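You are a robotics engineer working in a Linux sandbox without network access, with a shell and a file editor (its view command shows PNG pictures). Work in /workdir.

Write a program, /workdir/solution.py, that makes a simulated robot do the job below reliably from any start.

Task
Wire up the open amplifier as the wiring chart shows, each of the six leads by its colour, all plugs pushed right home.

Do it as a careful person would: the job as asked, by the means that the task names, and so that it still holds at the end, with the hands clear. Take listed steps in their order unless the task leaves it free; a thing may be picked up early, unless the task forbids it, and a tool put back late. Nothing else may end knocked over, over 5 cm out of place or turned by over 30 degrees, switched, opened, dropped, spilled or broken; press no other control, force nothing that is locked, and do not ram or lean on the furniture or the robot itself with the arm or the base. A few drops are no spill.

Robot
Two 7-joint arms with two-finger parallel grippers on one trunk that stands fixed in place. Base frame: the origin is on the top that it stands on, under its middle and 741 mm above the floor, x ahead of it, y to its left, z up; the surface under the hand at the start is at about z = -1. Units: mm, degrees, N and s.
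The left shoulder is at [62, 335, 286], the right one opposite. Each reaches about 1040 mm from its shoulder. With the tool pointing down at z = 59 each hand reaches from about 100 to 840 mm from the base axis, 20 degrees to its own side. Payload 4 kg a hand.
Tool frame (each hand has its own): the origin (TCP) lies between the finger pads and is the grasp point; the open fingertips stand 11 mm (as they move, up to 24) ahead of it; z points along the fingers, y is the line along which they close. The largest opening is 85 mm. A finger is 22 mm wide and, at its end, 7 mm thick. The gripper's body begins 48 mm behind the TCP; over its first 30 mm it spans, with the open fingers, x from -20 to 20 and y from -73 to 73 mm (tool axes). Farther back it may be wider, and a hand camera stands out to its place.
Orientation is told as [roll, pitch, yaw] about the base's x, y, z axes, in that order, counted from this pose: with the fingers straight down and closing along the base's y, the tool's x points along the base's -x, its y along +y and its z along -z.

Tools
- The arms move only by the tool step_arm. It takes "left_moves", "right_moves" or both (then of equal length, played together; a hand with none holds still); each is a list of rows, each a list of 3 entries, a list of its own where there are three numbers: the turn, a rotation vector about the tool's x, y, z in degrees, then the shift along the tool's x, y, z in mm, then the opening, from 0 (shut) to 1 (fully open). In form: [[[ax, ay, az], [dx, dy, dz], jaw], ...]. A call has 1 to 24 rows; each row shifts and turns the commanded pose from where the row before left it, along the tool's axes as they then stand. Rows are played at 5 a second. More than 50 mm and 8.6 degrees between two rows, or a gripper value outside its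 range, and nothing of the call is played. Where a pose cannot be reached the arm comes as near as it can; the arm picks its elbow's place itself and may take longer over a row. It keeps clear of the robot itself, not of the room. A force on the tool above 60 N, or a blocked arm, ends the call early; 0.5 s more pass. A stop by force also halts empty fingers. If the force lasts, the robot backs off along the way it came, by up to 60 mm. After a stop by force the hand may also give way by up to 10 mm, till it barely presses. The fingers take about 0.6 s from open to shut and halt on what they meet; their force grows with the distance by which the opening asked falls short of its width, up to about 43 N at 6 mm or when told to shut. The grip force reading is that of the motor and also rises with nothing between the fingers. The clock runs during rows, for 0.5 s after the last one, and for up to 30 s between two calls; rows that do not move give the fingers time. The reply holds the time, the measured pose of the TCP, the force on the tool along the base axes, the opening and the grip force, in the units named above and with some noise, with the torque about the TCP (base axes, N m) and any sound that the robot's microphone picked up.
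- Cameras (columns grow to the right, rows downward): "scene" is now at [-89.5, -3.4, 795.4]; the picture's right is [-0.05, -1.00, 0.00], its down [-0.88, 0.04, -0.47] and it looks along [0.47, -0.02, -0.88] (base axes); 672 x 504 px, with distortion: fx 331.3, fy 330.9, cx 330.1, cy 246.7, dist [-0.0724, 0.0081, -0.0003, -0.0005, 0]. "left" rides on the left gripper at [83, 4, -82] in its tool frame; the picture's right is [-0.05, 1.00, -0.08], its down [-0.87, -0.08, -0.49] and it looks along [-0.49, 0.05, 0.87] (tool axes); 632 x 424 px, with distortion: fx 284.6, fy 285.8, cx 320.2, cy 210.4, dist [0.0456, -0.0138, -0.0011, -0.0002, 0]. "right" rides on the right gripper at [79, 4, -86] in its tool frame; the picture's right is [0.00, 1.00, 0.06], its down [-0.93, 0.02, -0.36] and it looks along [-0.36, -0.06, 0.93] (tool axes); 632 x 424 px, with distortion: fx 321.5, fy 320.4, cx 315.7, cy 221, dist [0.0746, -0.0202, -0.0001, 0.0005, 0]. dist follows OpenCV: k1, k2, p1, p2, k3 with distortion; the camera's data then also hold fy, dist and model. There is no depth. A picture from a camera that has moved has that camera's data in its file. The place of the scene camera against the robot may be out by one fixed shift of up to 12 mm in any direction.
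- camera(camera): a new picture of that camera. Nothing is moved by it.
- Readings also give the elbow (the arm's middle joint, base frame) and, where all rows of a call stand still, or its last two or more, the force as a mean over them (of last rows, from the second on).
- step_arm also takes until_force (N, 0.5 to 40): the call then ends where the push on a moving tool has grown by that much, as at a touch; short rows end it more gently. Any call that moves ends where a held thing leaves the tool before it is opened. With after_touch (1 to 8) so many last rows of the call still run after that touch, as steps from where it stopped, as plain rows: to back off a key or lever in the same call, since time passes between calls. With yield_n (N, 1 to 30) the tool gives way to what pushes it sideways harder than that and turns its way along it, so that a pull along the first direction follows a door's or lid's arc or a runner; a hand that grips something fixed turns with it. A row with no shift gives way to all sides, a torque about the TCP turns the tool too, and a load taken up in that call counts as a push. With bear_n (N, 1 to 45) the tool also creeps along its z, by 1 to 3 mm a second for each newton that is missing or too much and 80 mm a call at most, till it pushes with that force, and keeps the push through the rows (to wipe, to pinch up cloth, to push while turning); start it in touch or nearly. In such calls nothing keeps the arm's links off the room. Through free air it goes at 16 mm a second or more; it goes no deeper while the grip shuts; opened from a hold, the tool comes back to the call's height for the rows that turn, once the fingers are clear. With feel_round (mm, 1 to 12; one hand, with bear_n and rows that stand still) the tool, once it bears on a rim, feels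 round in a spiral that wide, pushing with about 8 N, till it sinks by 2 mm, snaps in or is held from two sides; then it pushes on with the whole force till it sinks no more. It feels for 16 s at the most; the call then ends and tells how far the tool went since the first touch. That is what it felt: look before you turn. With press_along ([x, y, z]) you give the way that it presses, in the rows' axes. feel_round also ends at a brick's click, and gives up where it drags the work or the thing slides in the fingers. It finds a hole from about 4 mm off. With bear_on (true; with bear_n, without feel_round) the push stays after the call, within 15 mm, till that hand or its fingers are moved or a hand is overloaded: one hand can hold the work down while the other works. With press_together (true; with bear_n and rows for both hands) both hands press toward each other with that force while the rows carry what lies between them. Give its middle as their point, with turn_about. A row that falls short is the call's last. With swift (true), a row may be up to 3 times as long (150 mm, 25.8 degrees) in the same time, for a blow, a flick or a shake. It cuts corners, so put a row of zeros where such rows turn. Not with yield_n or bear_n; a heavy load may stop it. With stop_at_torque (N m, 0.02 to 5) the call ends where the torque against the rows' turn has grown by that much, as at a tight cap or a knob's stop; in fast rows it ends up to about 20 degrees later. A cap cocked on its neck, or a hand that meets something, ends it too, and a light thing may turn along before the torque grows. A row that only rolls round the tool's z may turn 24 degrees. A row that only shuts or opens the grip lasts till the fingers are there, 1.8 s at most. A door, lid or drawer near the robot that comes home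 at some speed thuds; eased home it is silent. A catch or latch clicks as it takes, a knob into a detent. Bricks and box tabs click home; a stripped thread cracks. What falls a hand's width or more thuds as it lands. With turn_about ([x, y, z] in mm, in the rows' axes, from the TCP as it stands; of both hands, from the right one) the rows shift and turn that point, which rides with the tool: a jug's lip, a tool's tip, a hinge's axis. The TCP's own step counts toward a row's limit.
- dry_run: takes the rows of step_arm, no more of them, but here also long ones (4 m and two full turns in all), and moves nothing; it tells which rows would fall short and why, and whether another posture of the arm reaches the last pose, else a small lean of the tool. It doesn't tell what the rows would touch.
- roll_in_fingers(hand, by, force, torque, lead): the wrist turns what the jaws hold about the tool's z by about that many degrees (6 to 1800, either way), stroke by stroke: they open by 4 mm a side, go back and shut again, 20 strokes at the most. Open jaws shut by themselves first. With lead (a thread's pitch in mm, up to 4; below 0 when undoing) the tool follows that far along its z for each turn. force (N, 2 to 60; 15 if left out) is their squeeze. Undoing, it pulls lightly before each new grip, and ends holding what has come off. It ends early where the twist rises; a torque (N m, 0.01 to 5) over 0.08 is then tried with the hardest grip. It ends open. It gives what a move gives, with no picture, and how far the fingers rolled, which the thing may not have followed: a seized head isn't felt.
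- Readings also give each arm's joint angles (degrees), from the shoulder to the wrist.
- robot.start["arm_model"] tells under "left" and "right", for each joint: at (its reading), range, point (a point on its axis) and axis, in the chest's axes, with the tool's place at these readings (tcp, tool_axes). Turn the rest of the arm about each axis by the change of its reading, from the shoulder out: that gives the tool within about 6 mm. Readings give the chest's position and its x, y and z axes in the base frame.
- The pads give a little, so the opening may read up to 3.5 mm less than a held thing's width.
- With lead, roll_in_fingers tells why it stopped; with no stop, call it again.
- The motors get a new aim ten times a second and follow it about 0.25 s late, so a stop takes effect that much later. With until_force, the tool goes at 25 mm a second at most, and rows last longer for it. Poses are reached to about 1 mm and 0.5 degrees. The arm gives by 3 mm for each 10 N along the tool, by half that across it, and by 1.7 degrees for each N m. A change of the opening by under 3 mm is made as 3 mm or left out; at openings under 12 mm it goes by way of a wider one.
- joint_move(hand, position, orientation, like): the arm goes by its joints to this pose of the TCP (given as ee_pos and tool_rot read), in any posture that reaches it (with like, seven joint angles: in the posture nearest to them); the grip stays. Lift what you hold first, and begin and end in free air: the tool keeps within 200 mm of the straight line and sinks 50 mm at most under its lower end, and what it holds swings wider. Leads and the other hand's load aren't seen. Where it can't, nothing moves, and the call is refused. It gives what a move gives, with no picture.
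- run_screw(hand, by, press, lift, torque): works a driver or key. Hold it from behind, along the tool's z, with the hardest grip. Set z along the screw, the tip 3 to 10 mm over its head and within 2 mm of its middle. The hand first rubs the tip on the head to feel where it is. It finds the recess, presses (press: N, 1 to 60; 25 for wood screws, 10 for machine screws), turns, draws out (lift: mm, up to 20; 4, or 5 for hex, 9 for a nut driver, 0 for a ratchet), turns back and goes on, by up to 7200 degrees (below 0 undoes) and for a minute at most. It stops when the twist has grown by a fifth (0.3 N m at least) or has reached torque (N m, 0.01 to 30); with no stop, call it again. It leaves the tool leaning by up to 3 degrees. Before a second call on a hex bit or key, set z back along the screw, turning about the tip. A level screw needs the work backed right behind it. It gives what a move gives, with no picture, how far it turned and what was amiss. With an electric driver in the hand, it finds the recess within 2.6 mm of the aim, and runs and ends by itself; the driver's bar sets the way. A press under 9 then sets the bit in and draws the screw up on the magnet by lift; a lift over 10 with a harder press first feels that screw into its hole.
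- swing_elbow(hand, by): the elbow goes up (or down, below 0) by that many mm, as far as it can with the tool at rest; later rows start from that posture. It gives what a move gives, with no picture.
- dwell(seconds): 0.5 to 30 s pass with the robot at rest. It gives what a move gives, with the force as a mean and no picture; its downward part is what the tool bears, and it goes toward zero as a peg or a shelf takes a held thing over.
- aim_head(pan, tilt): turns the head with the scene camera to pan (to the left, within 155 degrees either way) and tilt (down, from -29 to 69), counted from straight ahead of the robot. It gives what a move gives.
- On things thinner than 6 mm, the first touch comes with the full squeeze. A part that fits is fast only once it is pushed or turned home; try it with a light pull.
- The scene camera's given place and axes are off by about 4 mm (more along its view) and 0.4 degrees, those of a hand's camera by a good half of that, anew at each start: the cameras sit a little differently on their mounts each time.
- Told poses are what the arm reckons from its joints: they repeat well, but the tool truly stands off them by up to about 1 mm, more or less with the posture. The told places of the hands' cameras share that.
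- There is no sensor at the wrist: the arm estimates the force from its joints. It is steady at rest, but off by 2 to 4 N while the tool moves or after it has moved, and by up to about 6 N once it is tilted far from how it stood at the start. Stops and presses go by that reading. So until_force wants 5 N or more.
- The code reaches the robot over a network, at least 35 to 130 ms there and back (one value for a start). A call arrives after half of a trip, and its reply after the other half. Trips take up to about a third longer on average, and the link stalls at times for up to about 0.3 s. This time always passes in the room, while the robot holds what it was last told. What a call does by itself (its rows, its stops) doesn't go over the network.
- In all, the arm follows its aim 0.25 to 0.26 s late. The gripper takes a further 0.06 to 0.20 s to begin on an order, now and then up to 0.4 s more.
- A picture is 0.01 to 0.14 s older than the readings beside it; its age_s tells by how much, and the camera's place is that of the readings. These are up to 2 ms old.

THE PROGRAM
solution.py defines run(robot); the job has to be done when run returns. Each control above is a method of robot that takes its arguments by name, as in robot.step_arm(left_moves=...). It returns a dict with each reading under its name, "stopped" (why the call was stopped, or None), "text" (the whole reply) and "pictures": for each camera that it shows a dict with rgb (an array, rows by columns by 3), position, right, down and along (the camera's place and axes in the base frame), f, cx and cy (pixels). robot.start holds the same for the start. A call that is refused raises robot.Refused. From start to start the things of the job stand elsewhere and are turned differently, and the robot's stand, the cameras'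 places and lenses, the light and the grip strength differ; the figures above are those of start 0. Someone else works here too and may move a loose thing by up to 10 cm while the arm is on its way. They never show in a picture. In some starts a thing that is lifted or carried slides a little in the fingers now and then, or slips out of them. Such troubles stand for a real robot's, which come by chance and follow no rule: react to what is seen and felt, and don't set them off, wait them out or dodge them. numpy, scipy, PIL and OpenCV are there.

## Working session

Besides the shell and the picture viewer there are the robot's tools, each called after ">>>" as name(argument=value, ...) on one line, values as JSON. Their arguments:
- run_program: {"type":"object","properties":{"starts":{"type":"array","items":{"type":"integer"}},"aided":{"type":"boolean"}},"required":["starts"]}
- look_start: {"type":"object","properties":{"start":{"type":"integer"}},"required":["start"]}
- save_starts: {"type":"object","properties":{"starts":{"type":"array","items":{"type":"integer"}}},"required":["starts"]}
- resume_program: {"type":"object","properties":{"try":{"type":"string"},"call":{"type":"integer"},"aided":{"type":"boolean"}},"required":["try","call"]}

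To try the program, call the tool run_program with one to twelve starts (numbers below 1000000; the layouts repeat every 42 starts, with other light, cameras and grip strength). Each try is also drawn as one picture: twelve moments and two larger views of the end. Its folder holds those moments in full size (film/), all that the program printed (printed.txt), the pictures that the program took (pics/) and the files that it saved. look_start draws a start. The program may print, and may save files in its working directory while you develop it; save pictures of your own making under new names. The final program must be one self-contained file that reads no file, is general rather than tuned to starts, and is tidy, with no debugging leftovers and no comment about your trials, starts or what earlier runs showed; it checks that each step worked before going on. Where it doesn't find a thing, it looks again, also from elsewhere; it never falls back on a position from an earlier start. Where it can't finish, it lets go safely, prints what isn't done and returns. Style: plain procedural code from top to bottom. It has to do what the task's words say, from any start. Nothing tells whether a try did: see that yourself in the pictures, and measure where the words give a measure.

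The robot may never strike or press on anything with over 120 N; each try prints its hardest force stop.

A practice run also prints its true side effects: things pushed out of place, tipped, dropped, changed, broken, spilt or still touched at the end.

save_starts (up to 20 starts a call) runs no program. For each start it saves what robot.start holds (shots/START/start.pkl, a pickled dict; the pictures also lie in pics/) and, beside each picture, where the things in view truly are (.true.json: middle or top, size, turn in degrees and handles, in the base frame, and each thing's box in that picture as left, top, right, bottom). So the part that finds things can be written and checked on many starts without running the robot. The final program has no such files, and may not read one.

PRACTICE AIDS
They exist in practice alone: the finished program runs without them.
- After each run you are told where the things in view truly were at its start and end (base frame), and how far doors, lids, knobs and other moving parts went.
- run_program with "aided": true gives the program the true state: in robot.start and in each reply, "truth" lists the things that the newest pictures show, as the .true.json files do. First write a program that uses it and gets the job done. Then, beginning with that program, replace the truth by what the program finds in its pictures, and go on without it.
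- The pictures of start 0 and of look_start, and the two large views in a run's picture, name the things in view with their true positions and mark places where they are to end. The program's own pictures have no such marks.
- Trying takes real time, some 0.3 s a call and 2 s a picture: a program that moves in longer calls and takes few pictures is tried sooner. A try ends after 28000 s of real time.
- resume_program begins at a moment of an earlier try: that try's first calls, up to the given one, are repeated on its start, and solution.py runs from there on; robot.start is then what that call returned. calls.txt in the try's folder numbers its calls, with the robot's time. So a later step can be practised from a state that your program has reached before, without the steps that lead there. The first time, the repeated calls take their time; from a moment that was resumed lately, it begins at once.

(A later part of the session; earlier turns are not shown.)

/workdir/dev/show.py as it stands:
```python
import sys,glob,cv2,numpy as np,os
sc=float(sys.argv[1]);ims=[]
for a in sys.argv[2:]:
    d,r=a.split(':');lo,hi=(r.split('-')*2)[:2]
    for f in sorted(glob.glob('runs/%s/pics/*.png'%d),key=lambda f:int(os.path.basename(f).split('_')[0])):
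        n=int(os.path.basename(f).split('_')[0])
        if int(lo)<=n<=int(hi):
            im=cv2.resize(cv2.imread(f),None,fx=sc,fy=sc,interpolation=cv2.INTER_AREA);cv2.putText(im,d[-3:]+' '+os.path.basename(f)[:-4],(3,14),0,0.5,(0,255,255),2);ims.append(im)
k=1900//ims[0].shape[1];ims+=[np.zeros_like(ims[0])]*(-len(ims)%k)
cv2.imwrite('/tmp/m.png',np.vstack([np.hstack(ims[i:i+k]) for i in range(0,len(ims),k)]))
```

View /tmp/a.png

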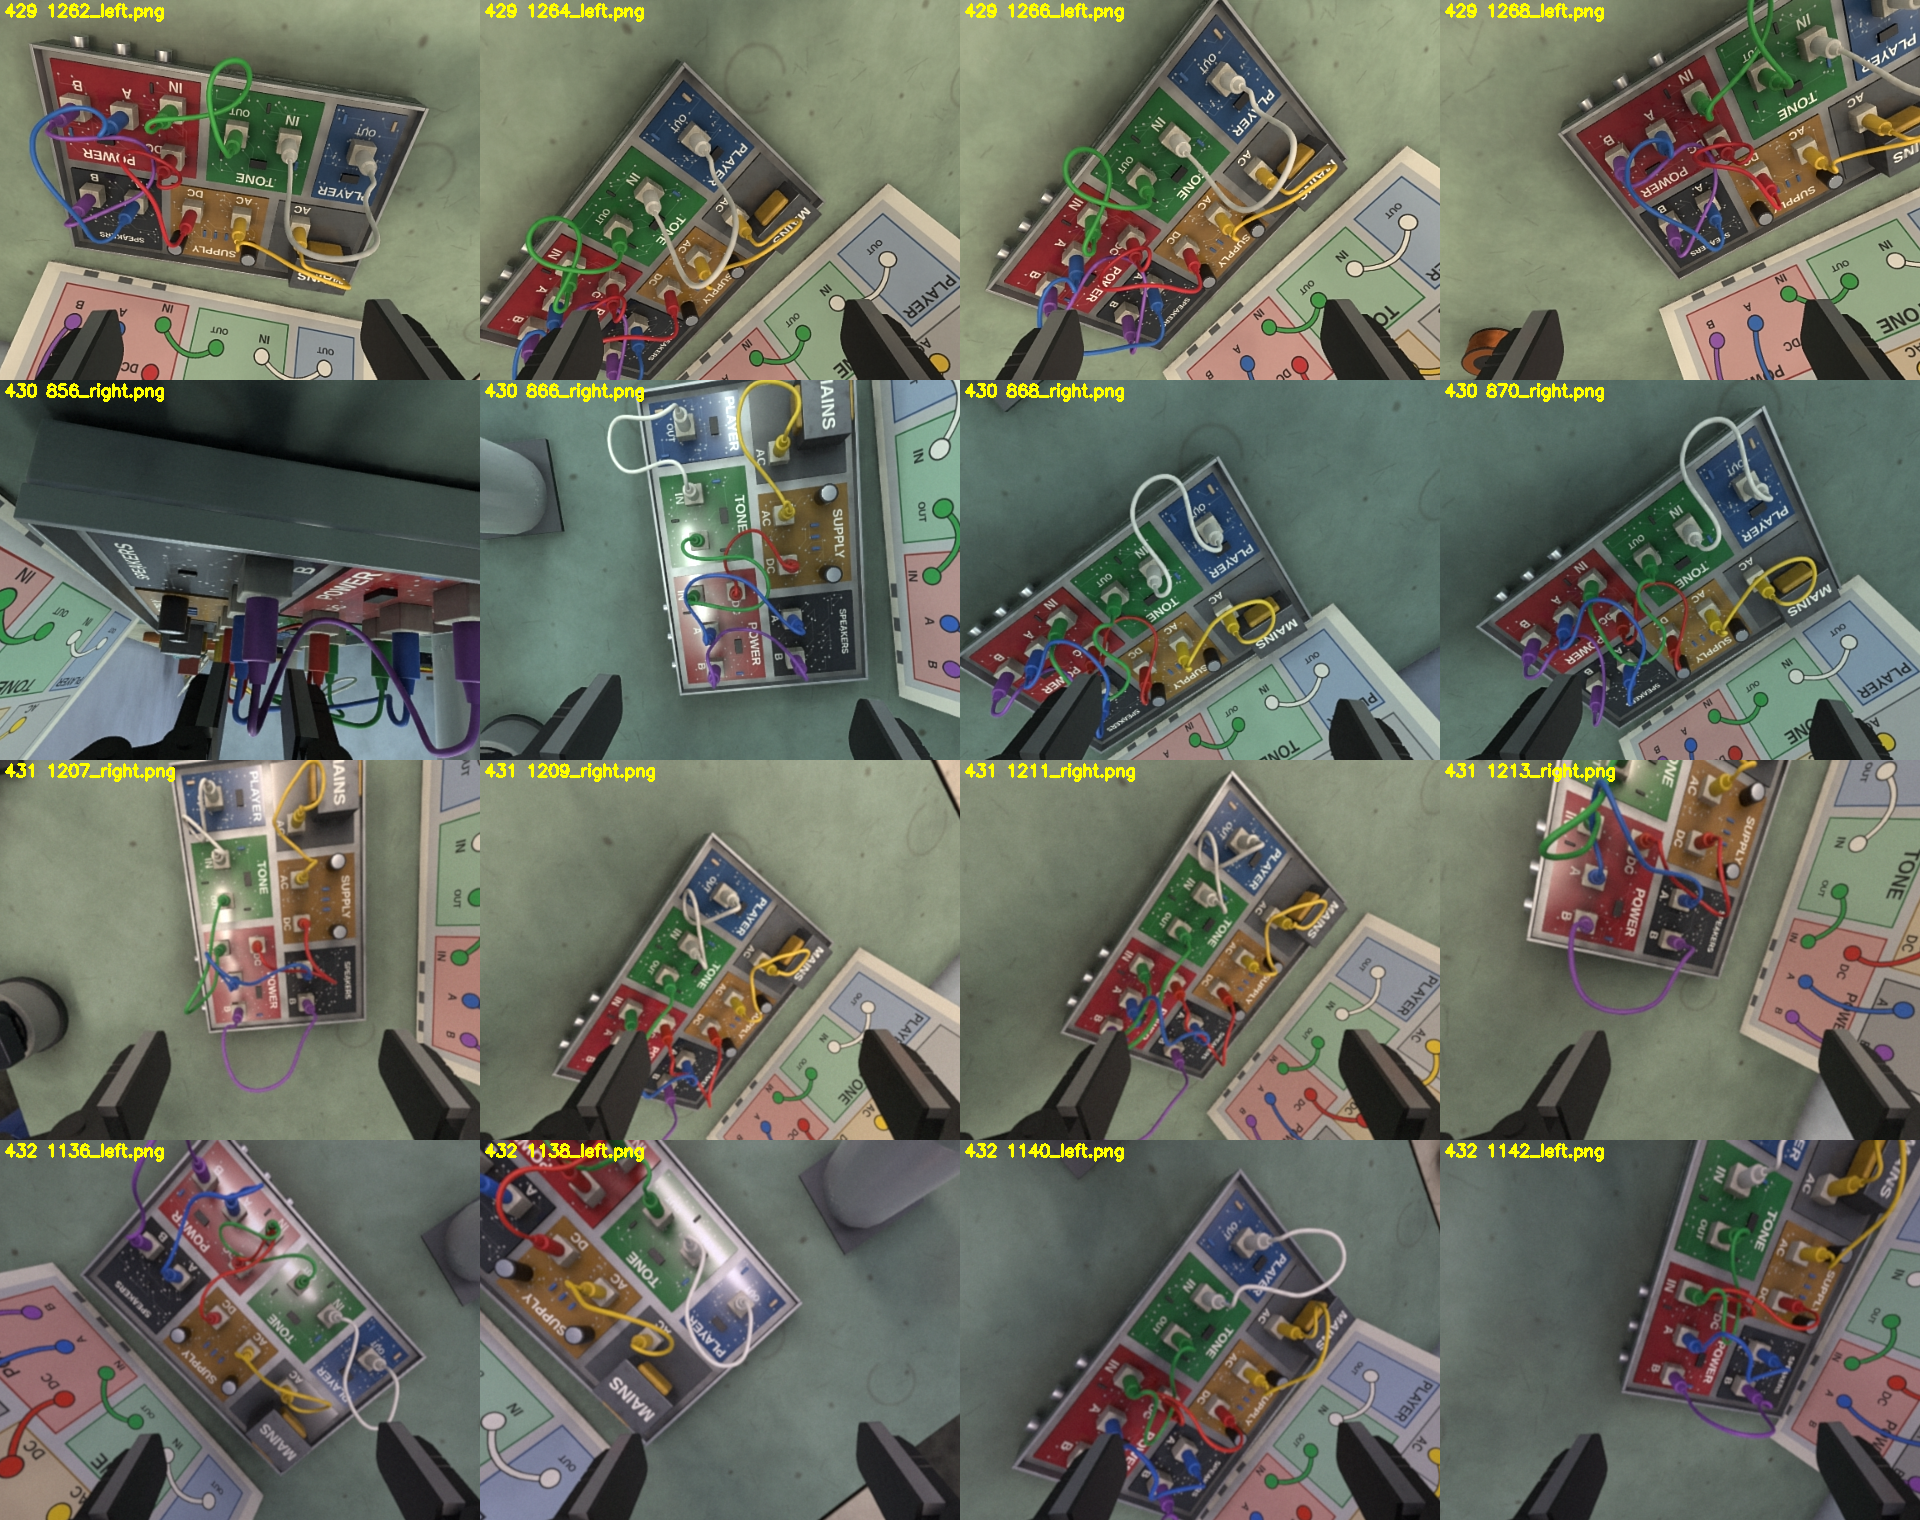

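View /tmp/b.png

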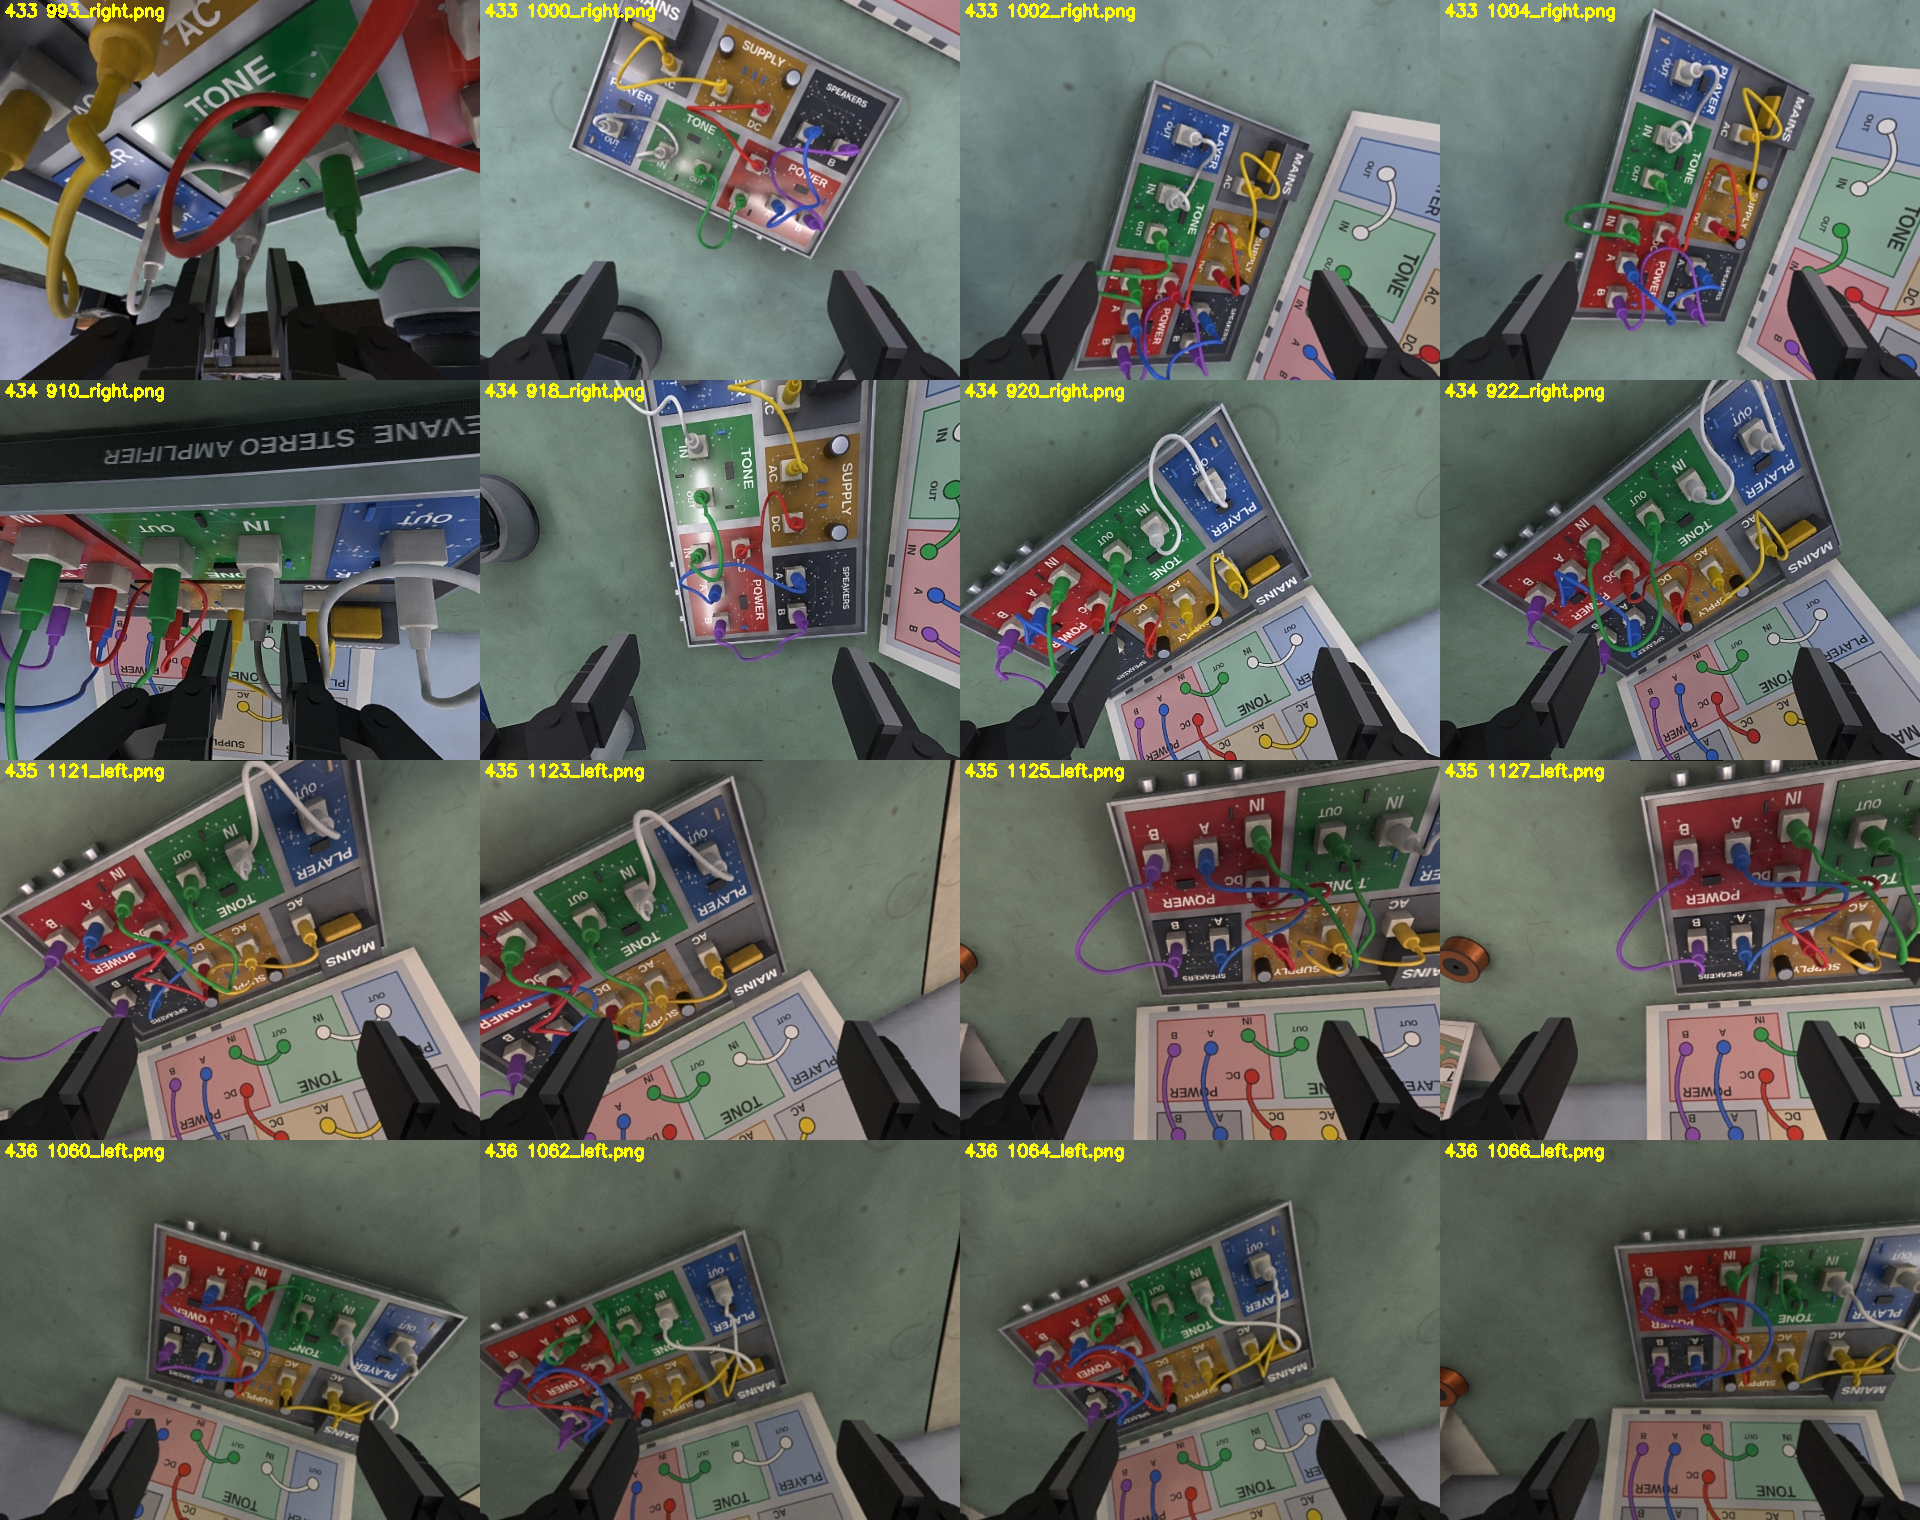

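View /tmp/c.png

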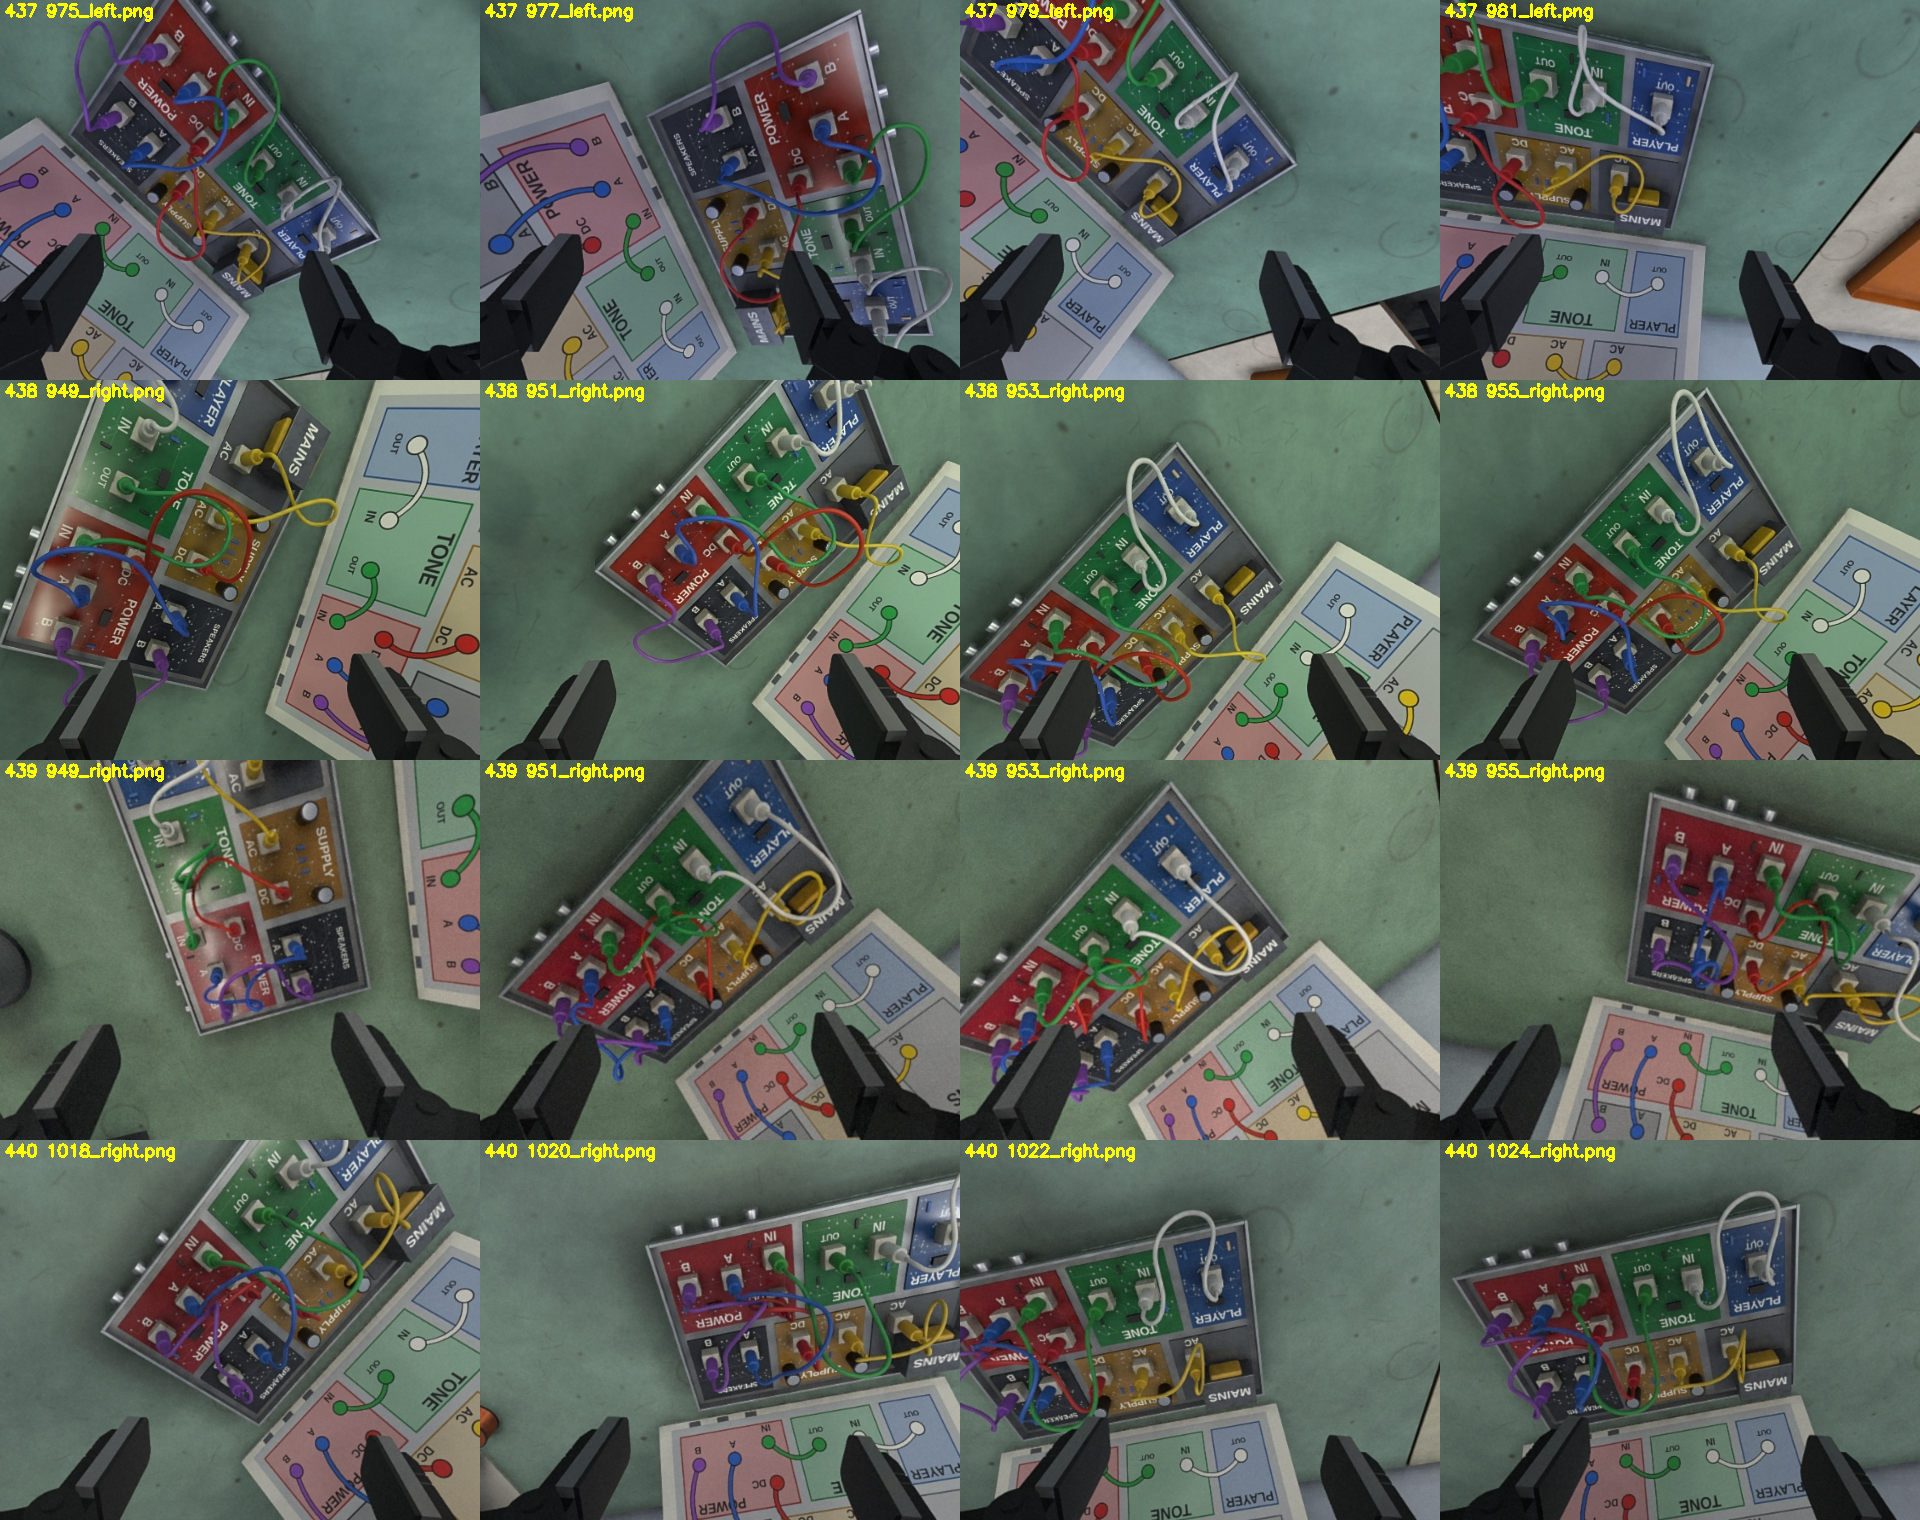

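View /tmp/g1.png

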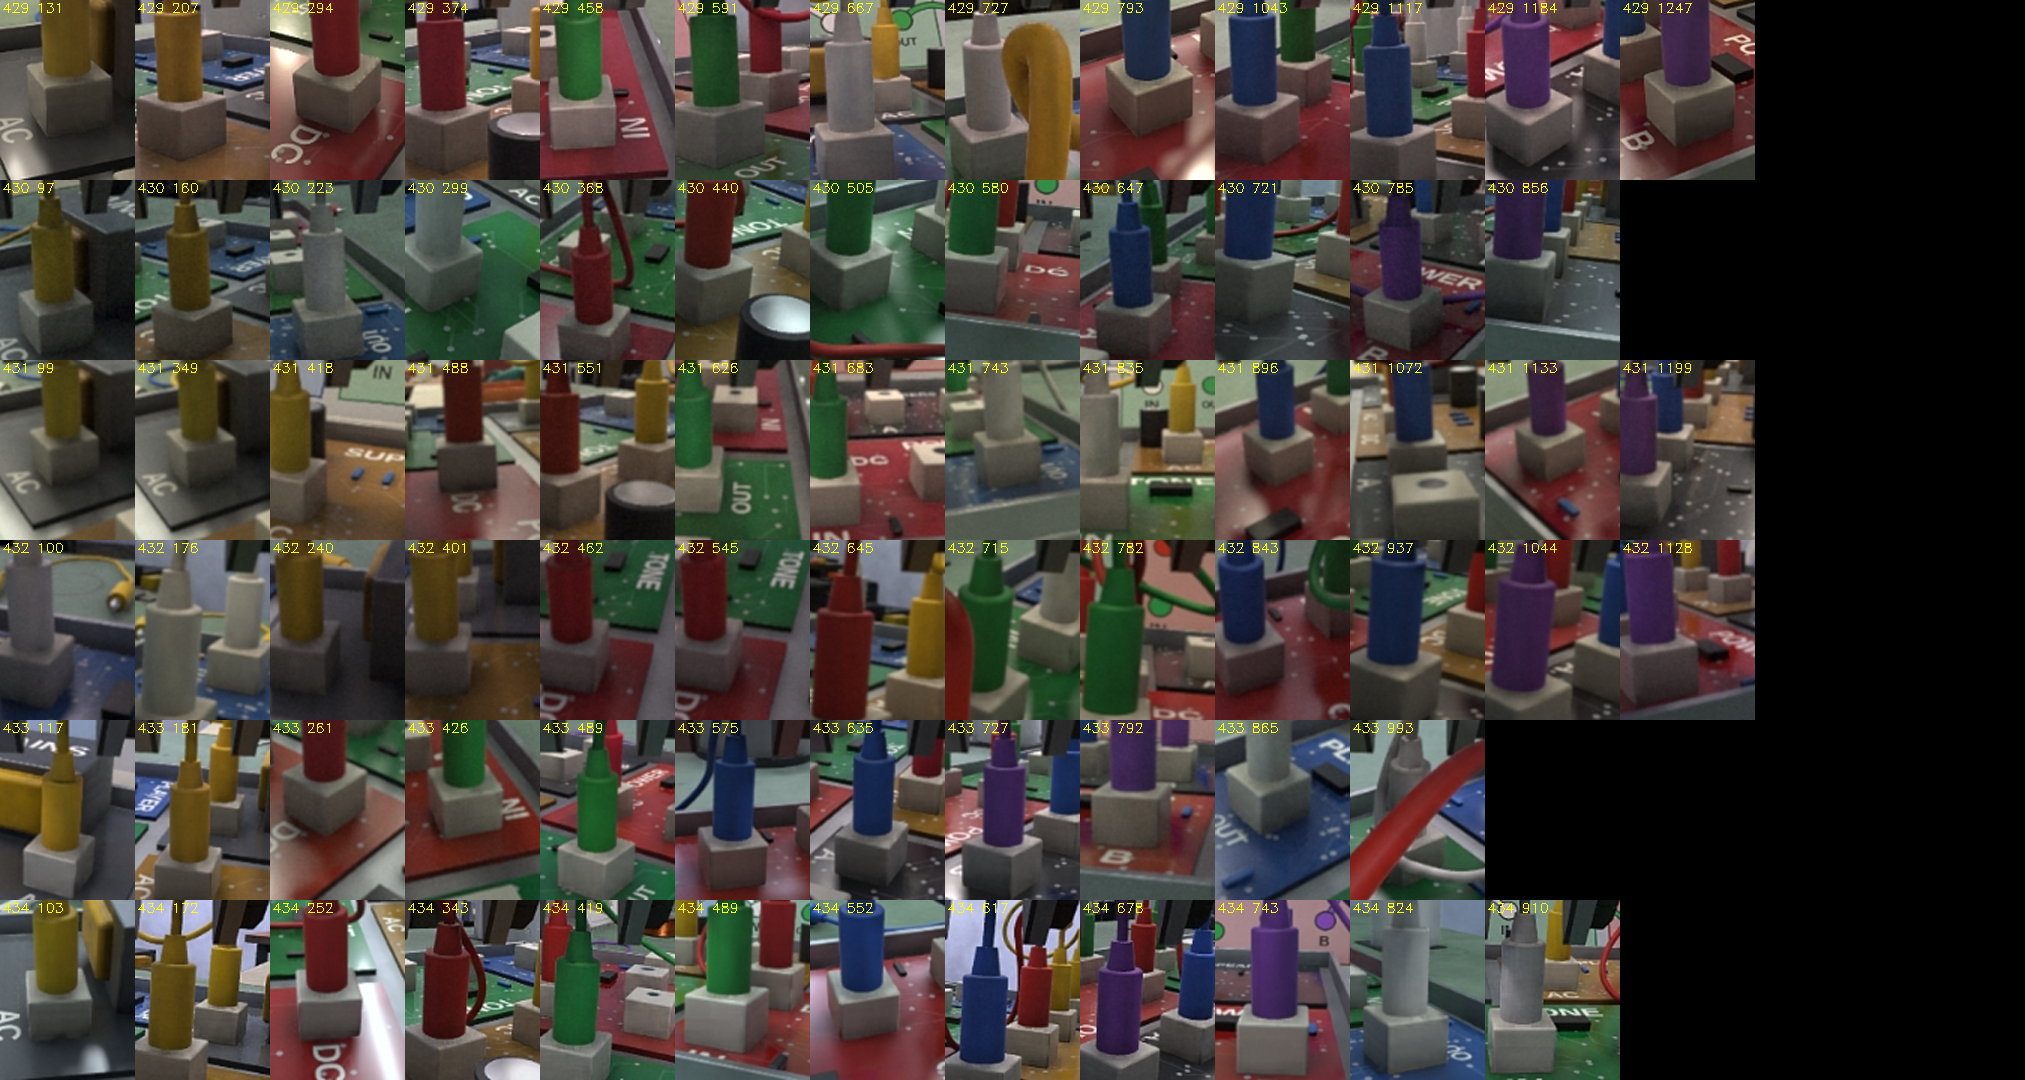

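View /tmp/g2.png

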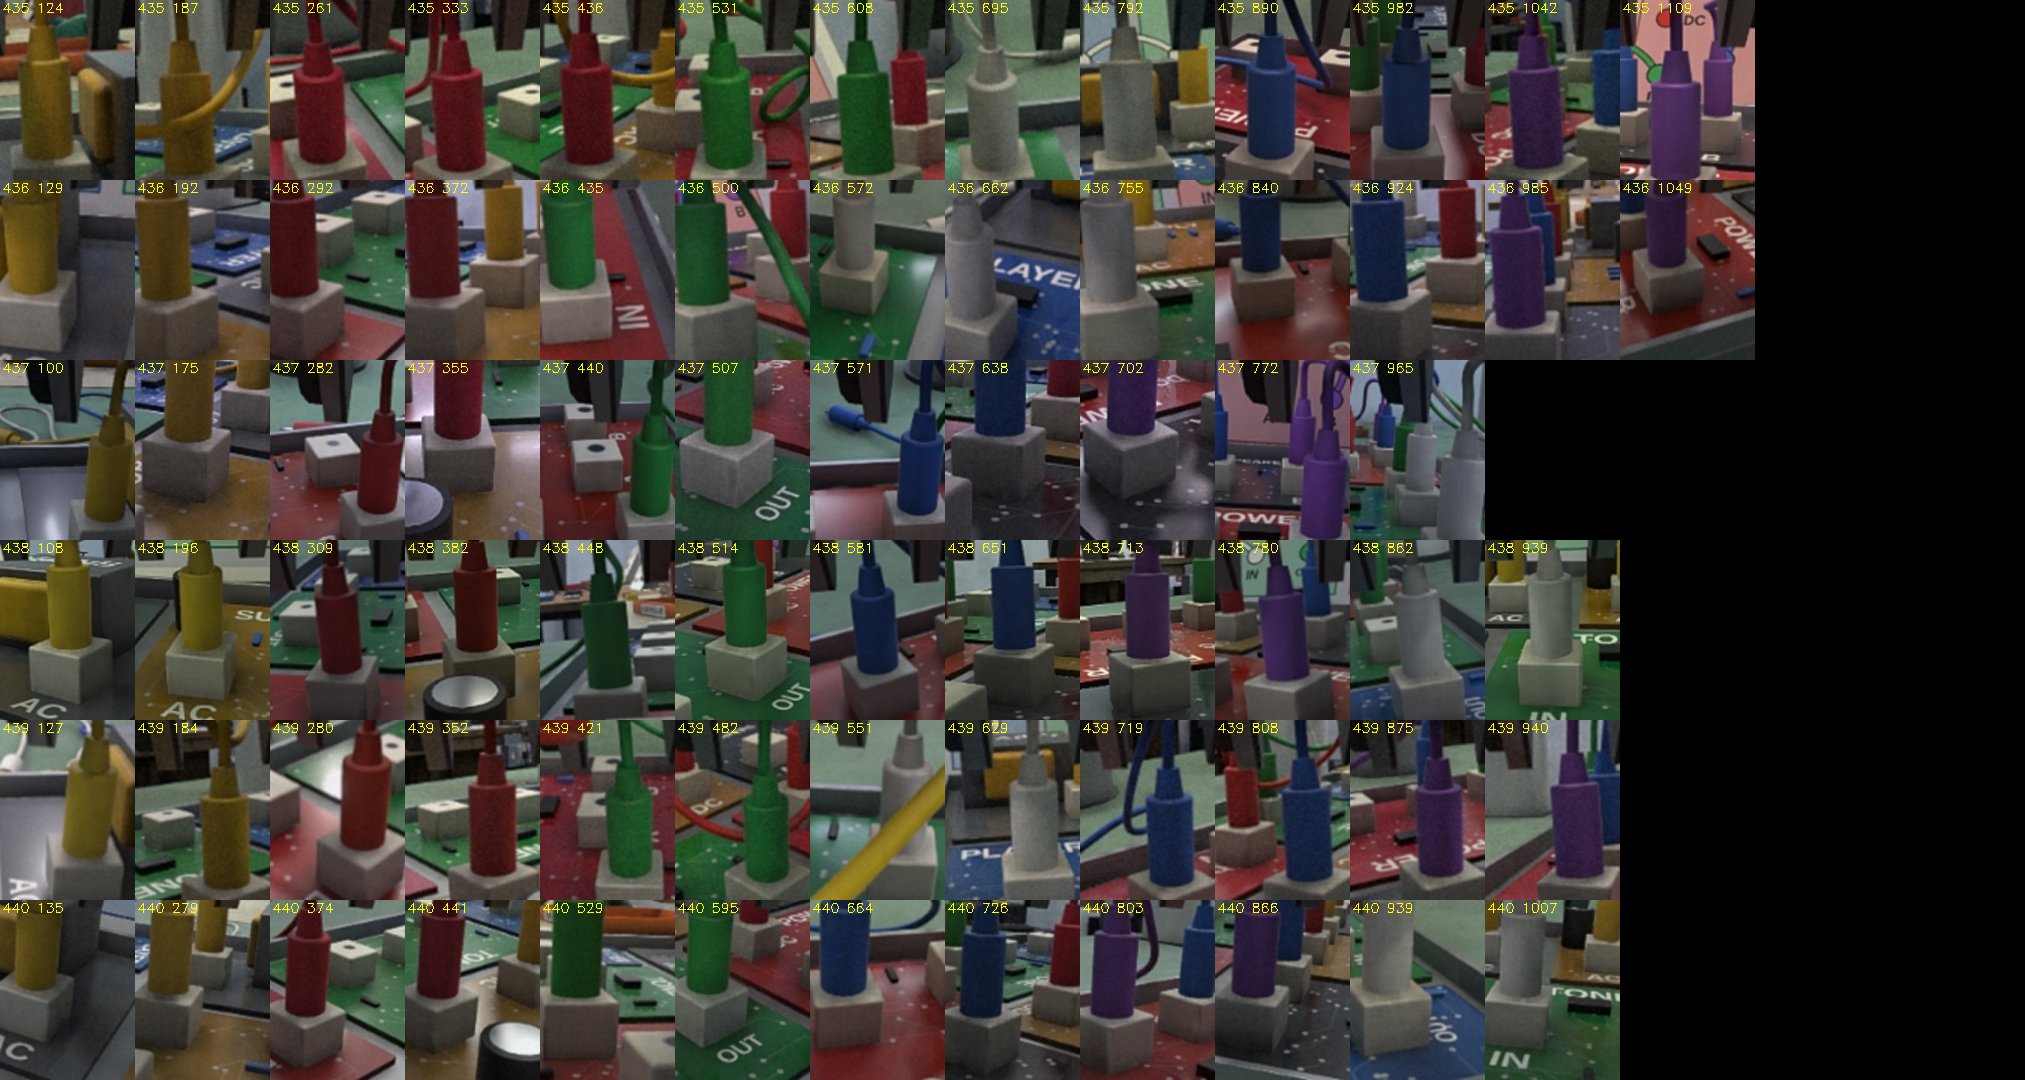

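```bash
cd /workdir && python3 dev/show.py 0.42 046_start429:470-545 046_start429:800-1005 046_start432:250-345 && cp /tmp/m.png /tmp/m1.png && python3 dev/show.py 0.42 046_start431:105-315 046_start431:900-1040 && cp /tmp/m.png /tmp/m2.png && python3 dev/show.py 0.42 046_start433:870-960 046_start440:140-245 046_start435:440-495 046_start436:195-255 046_start437:772 && cp /tmp/m.png /tmp/m3.png; cmp solution.py runs/046_start429/solution.py && echo same
```

```text
same
```

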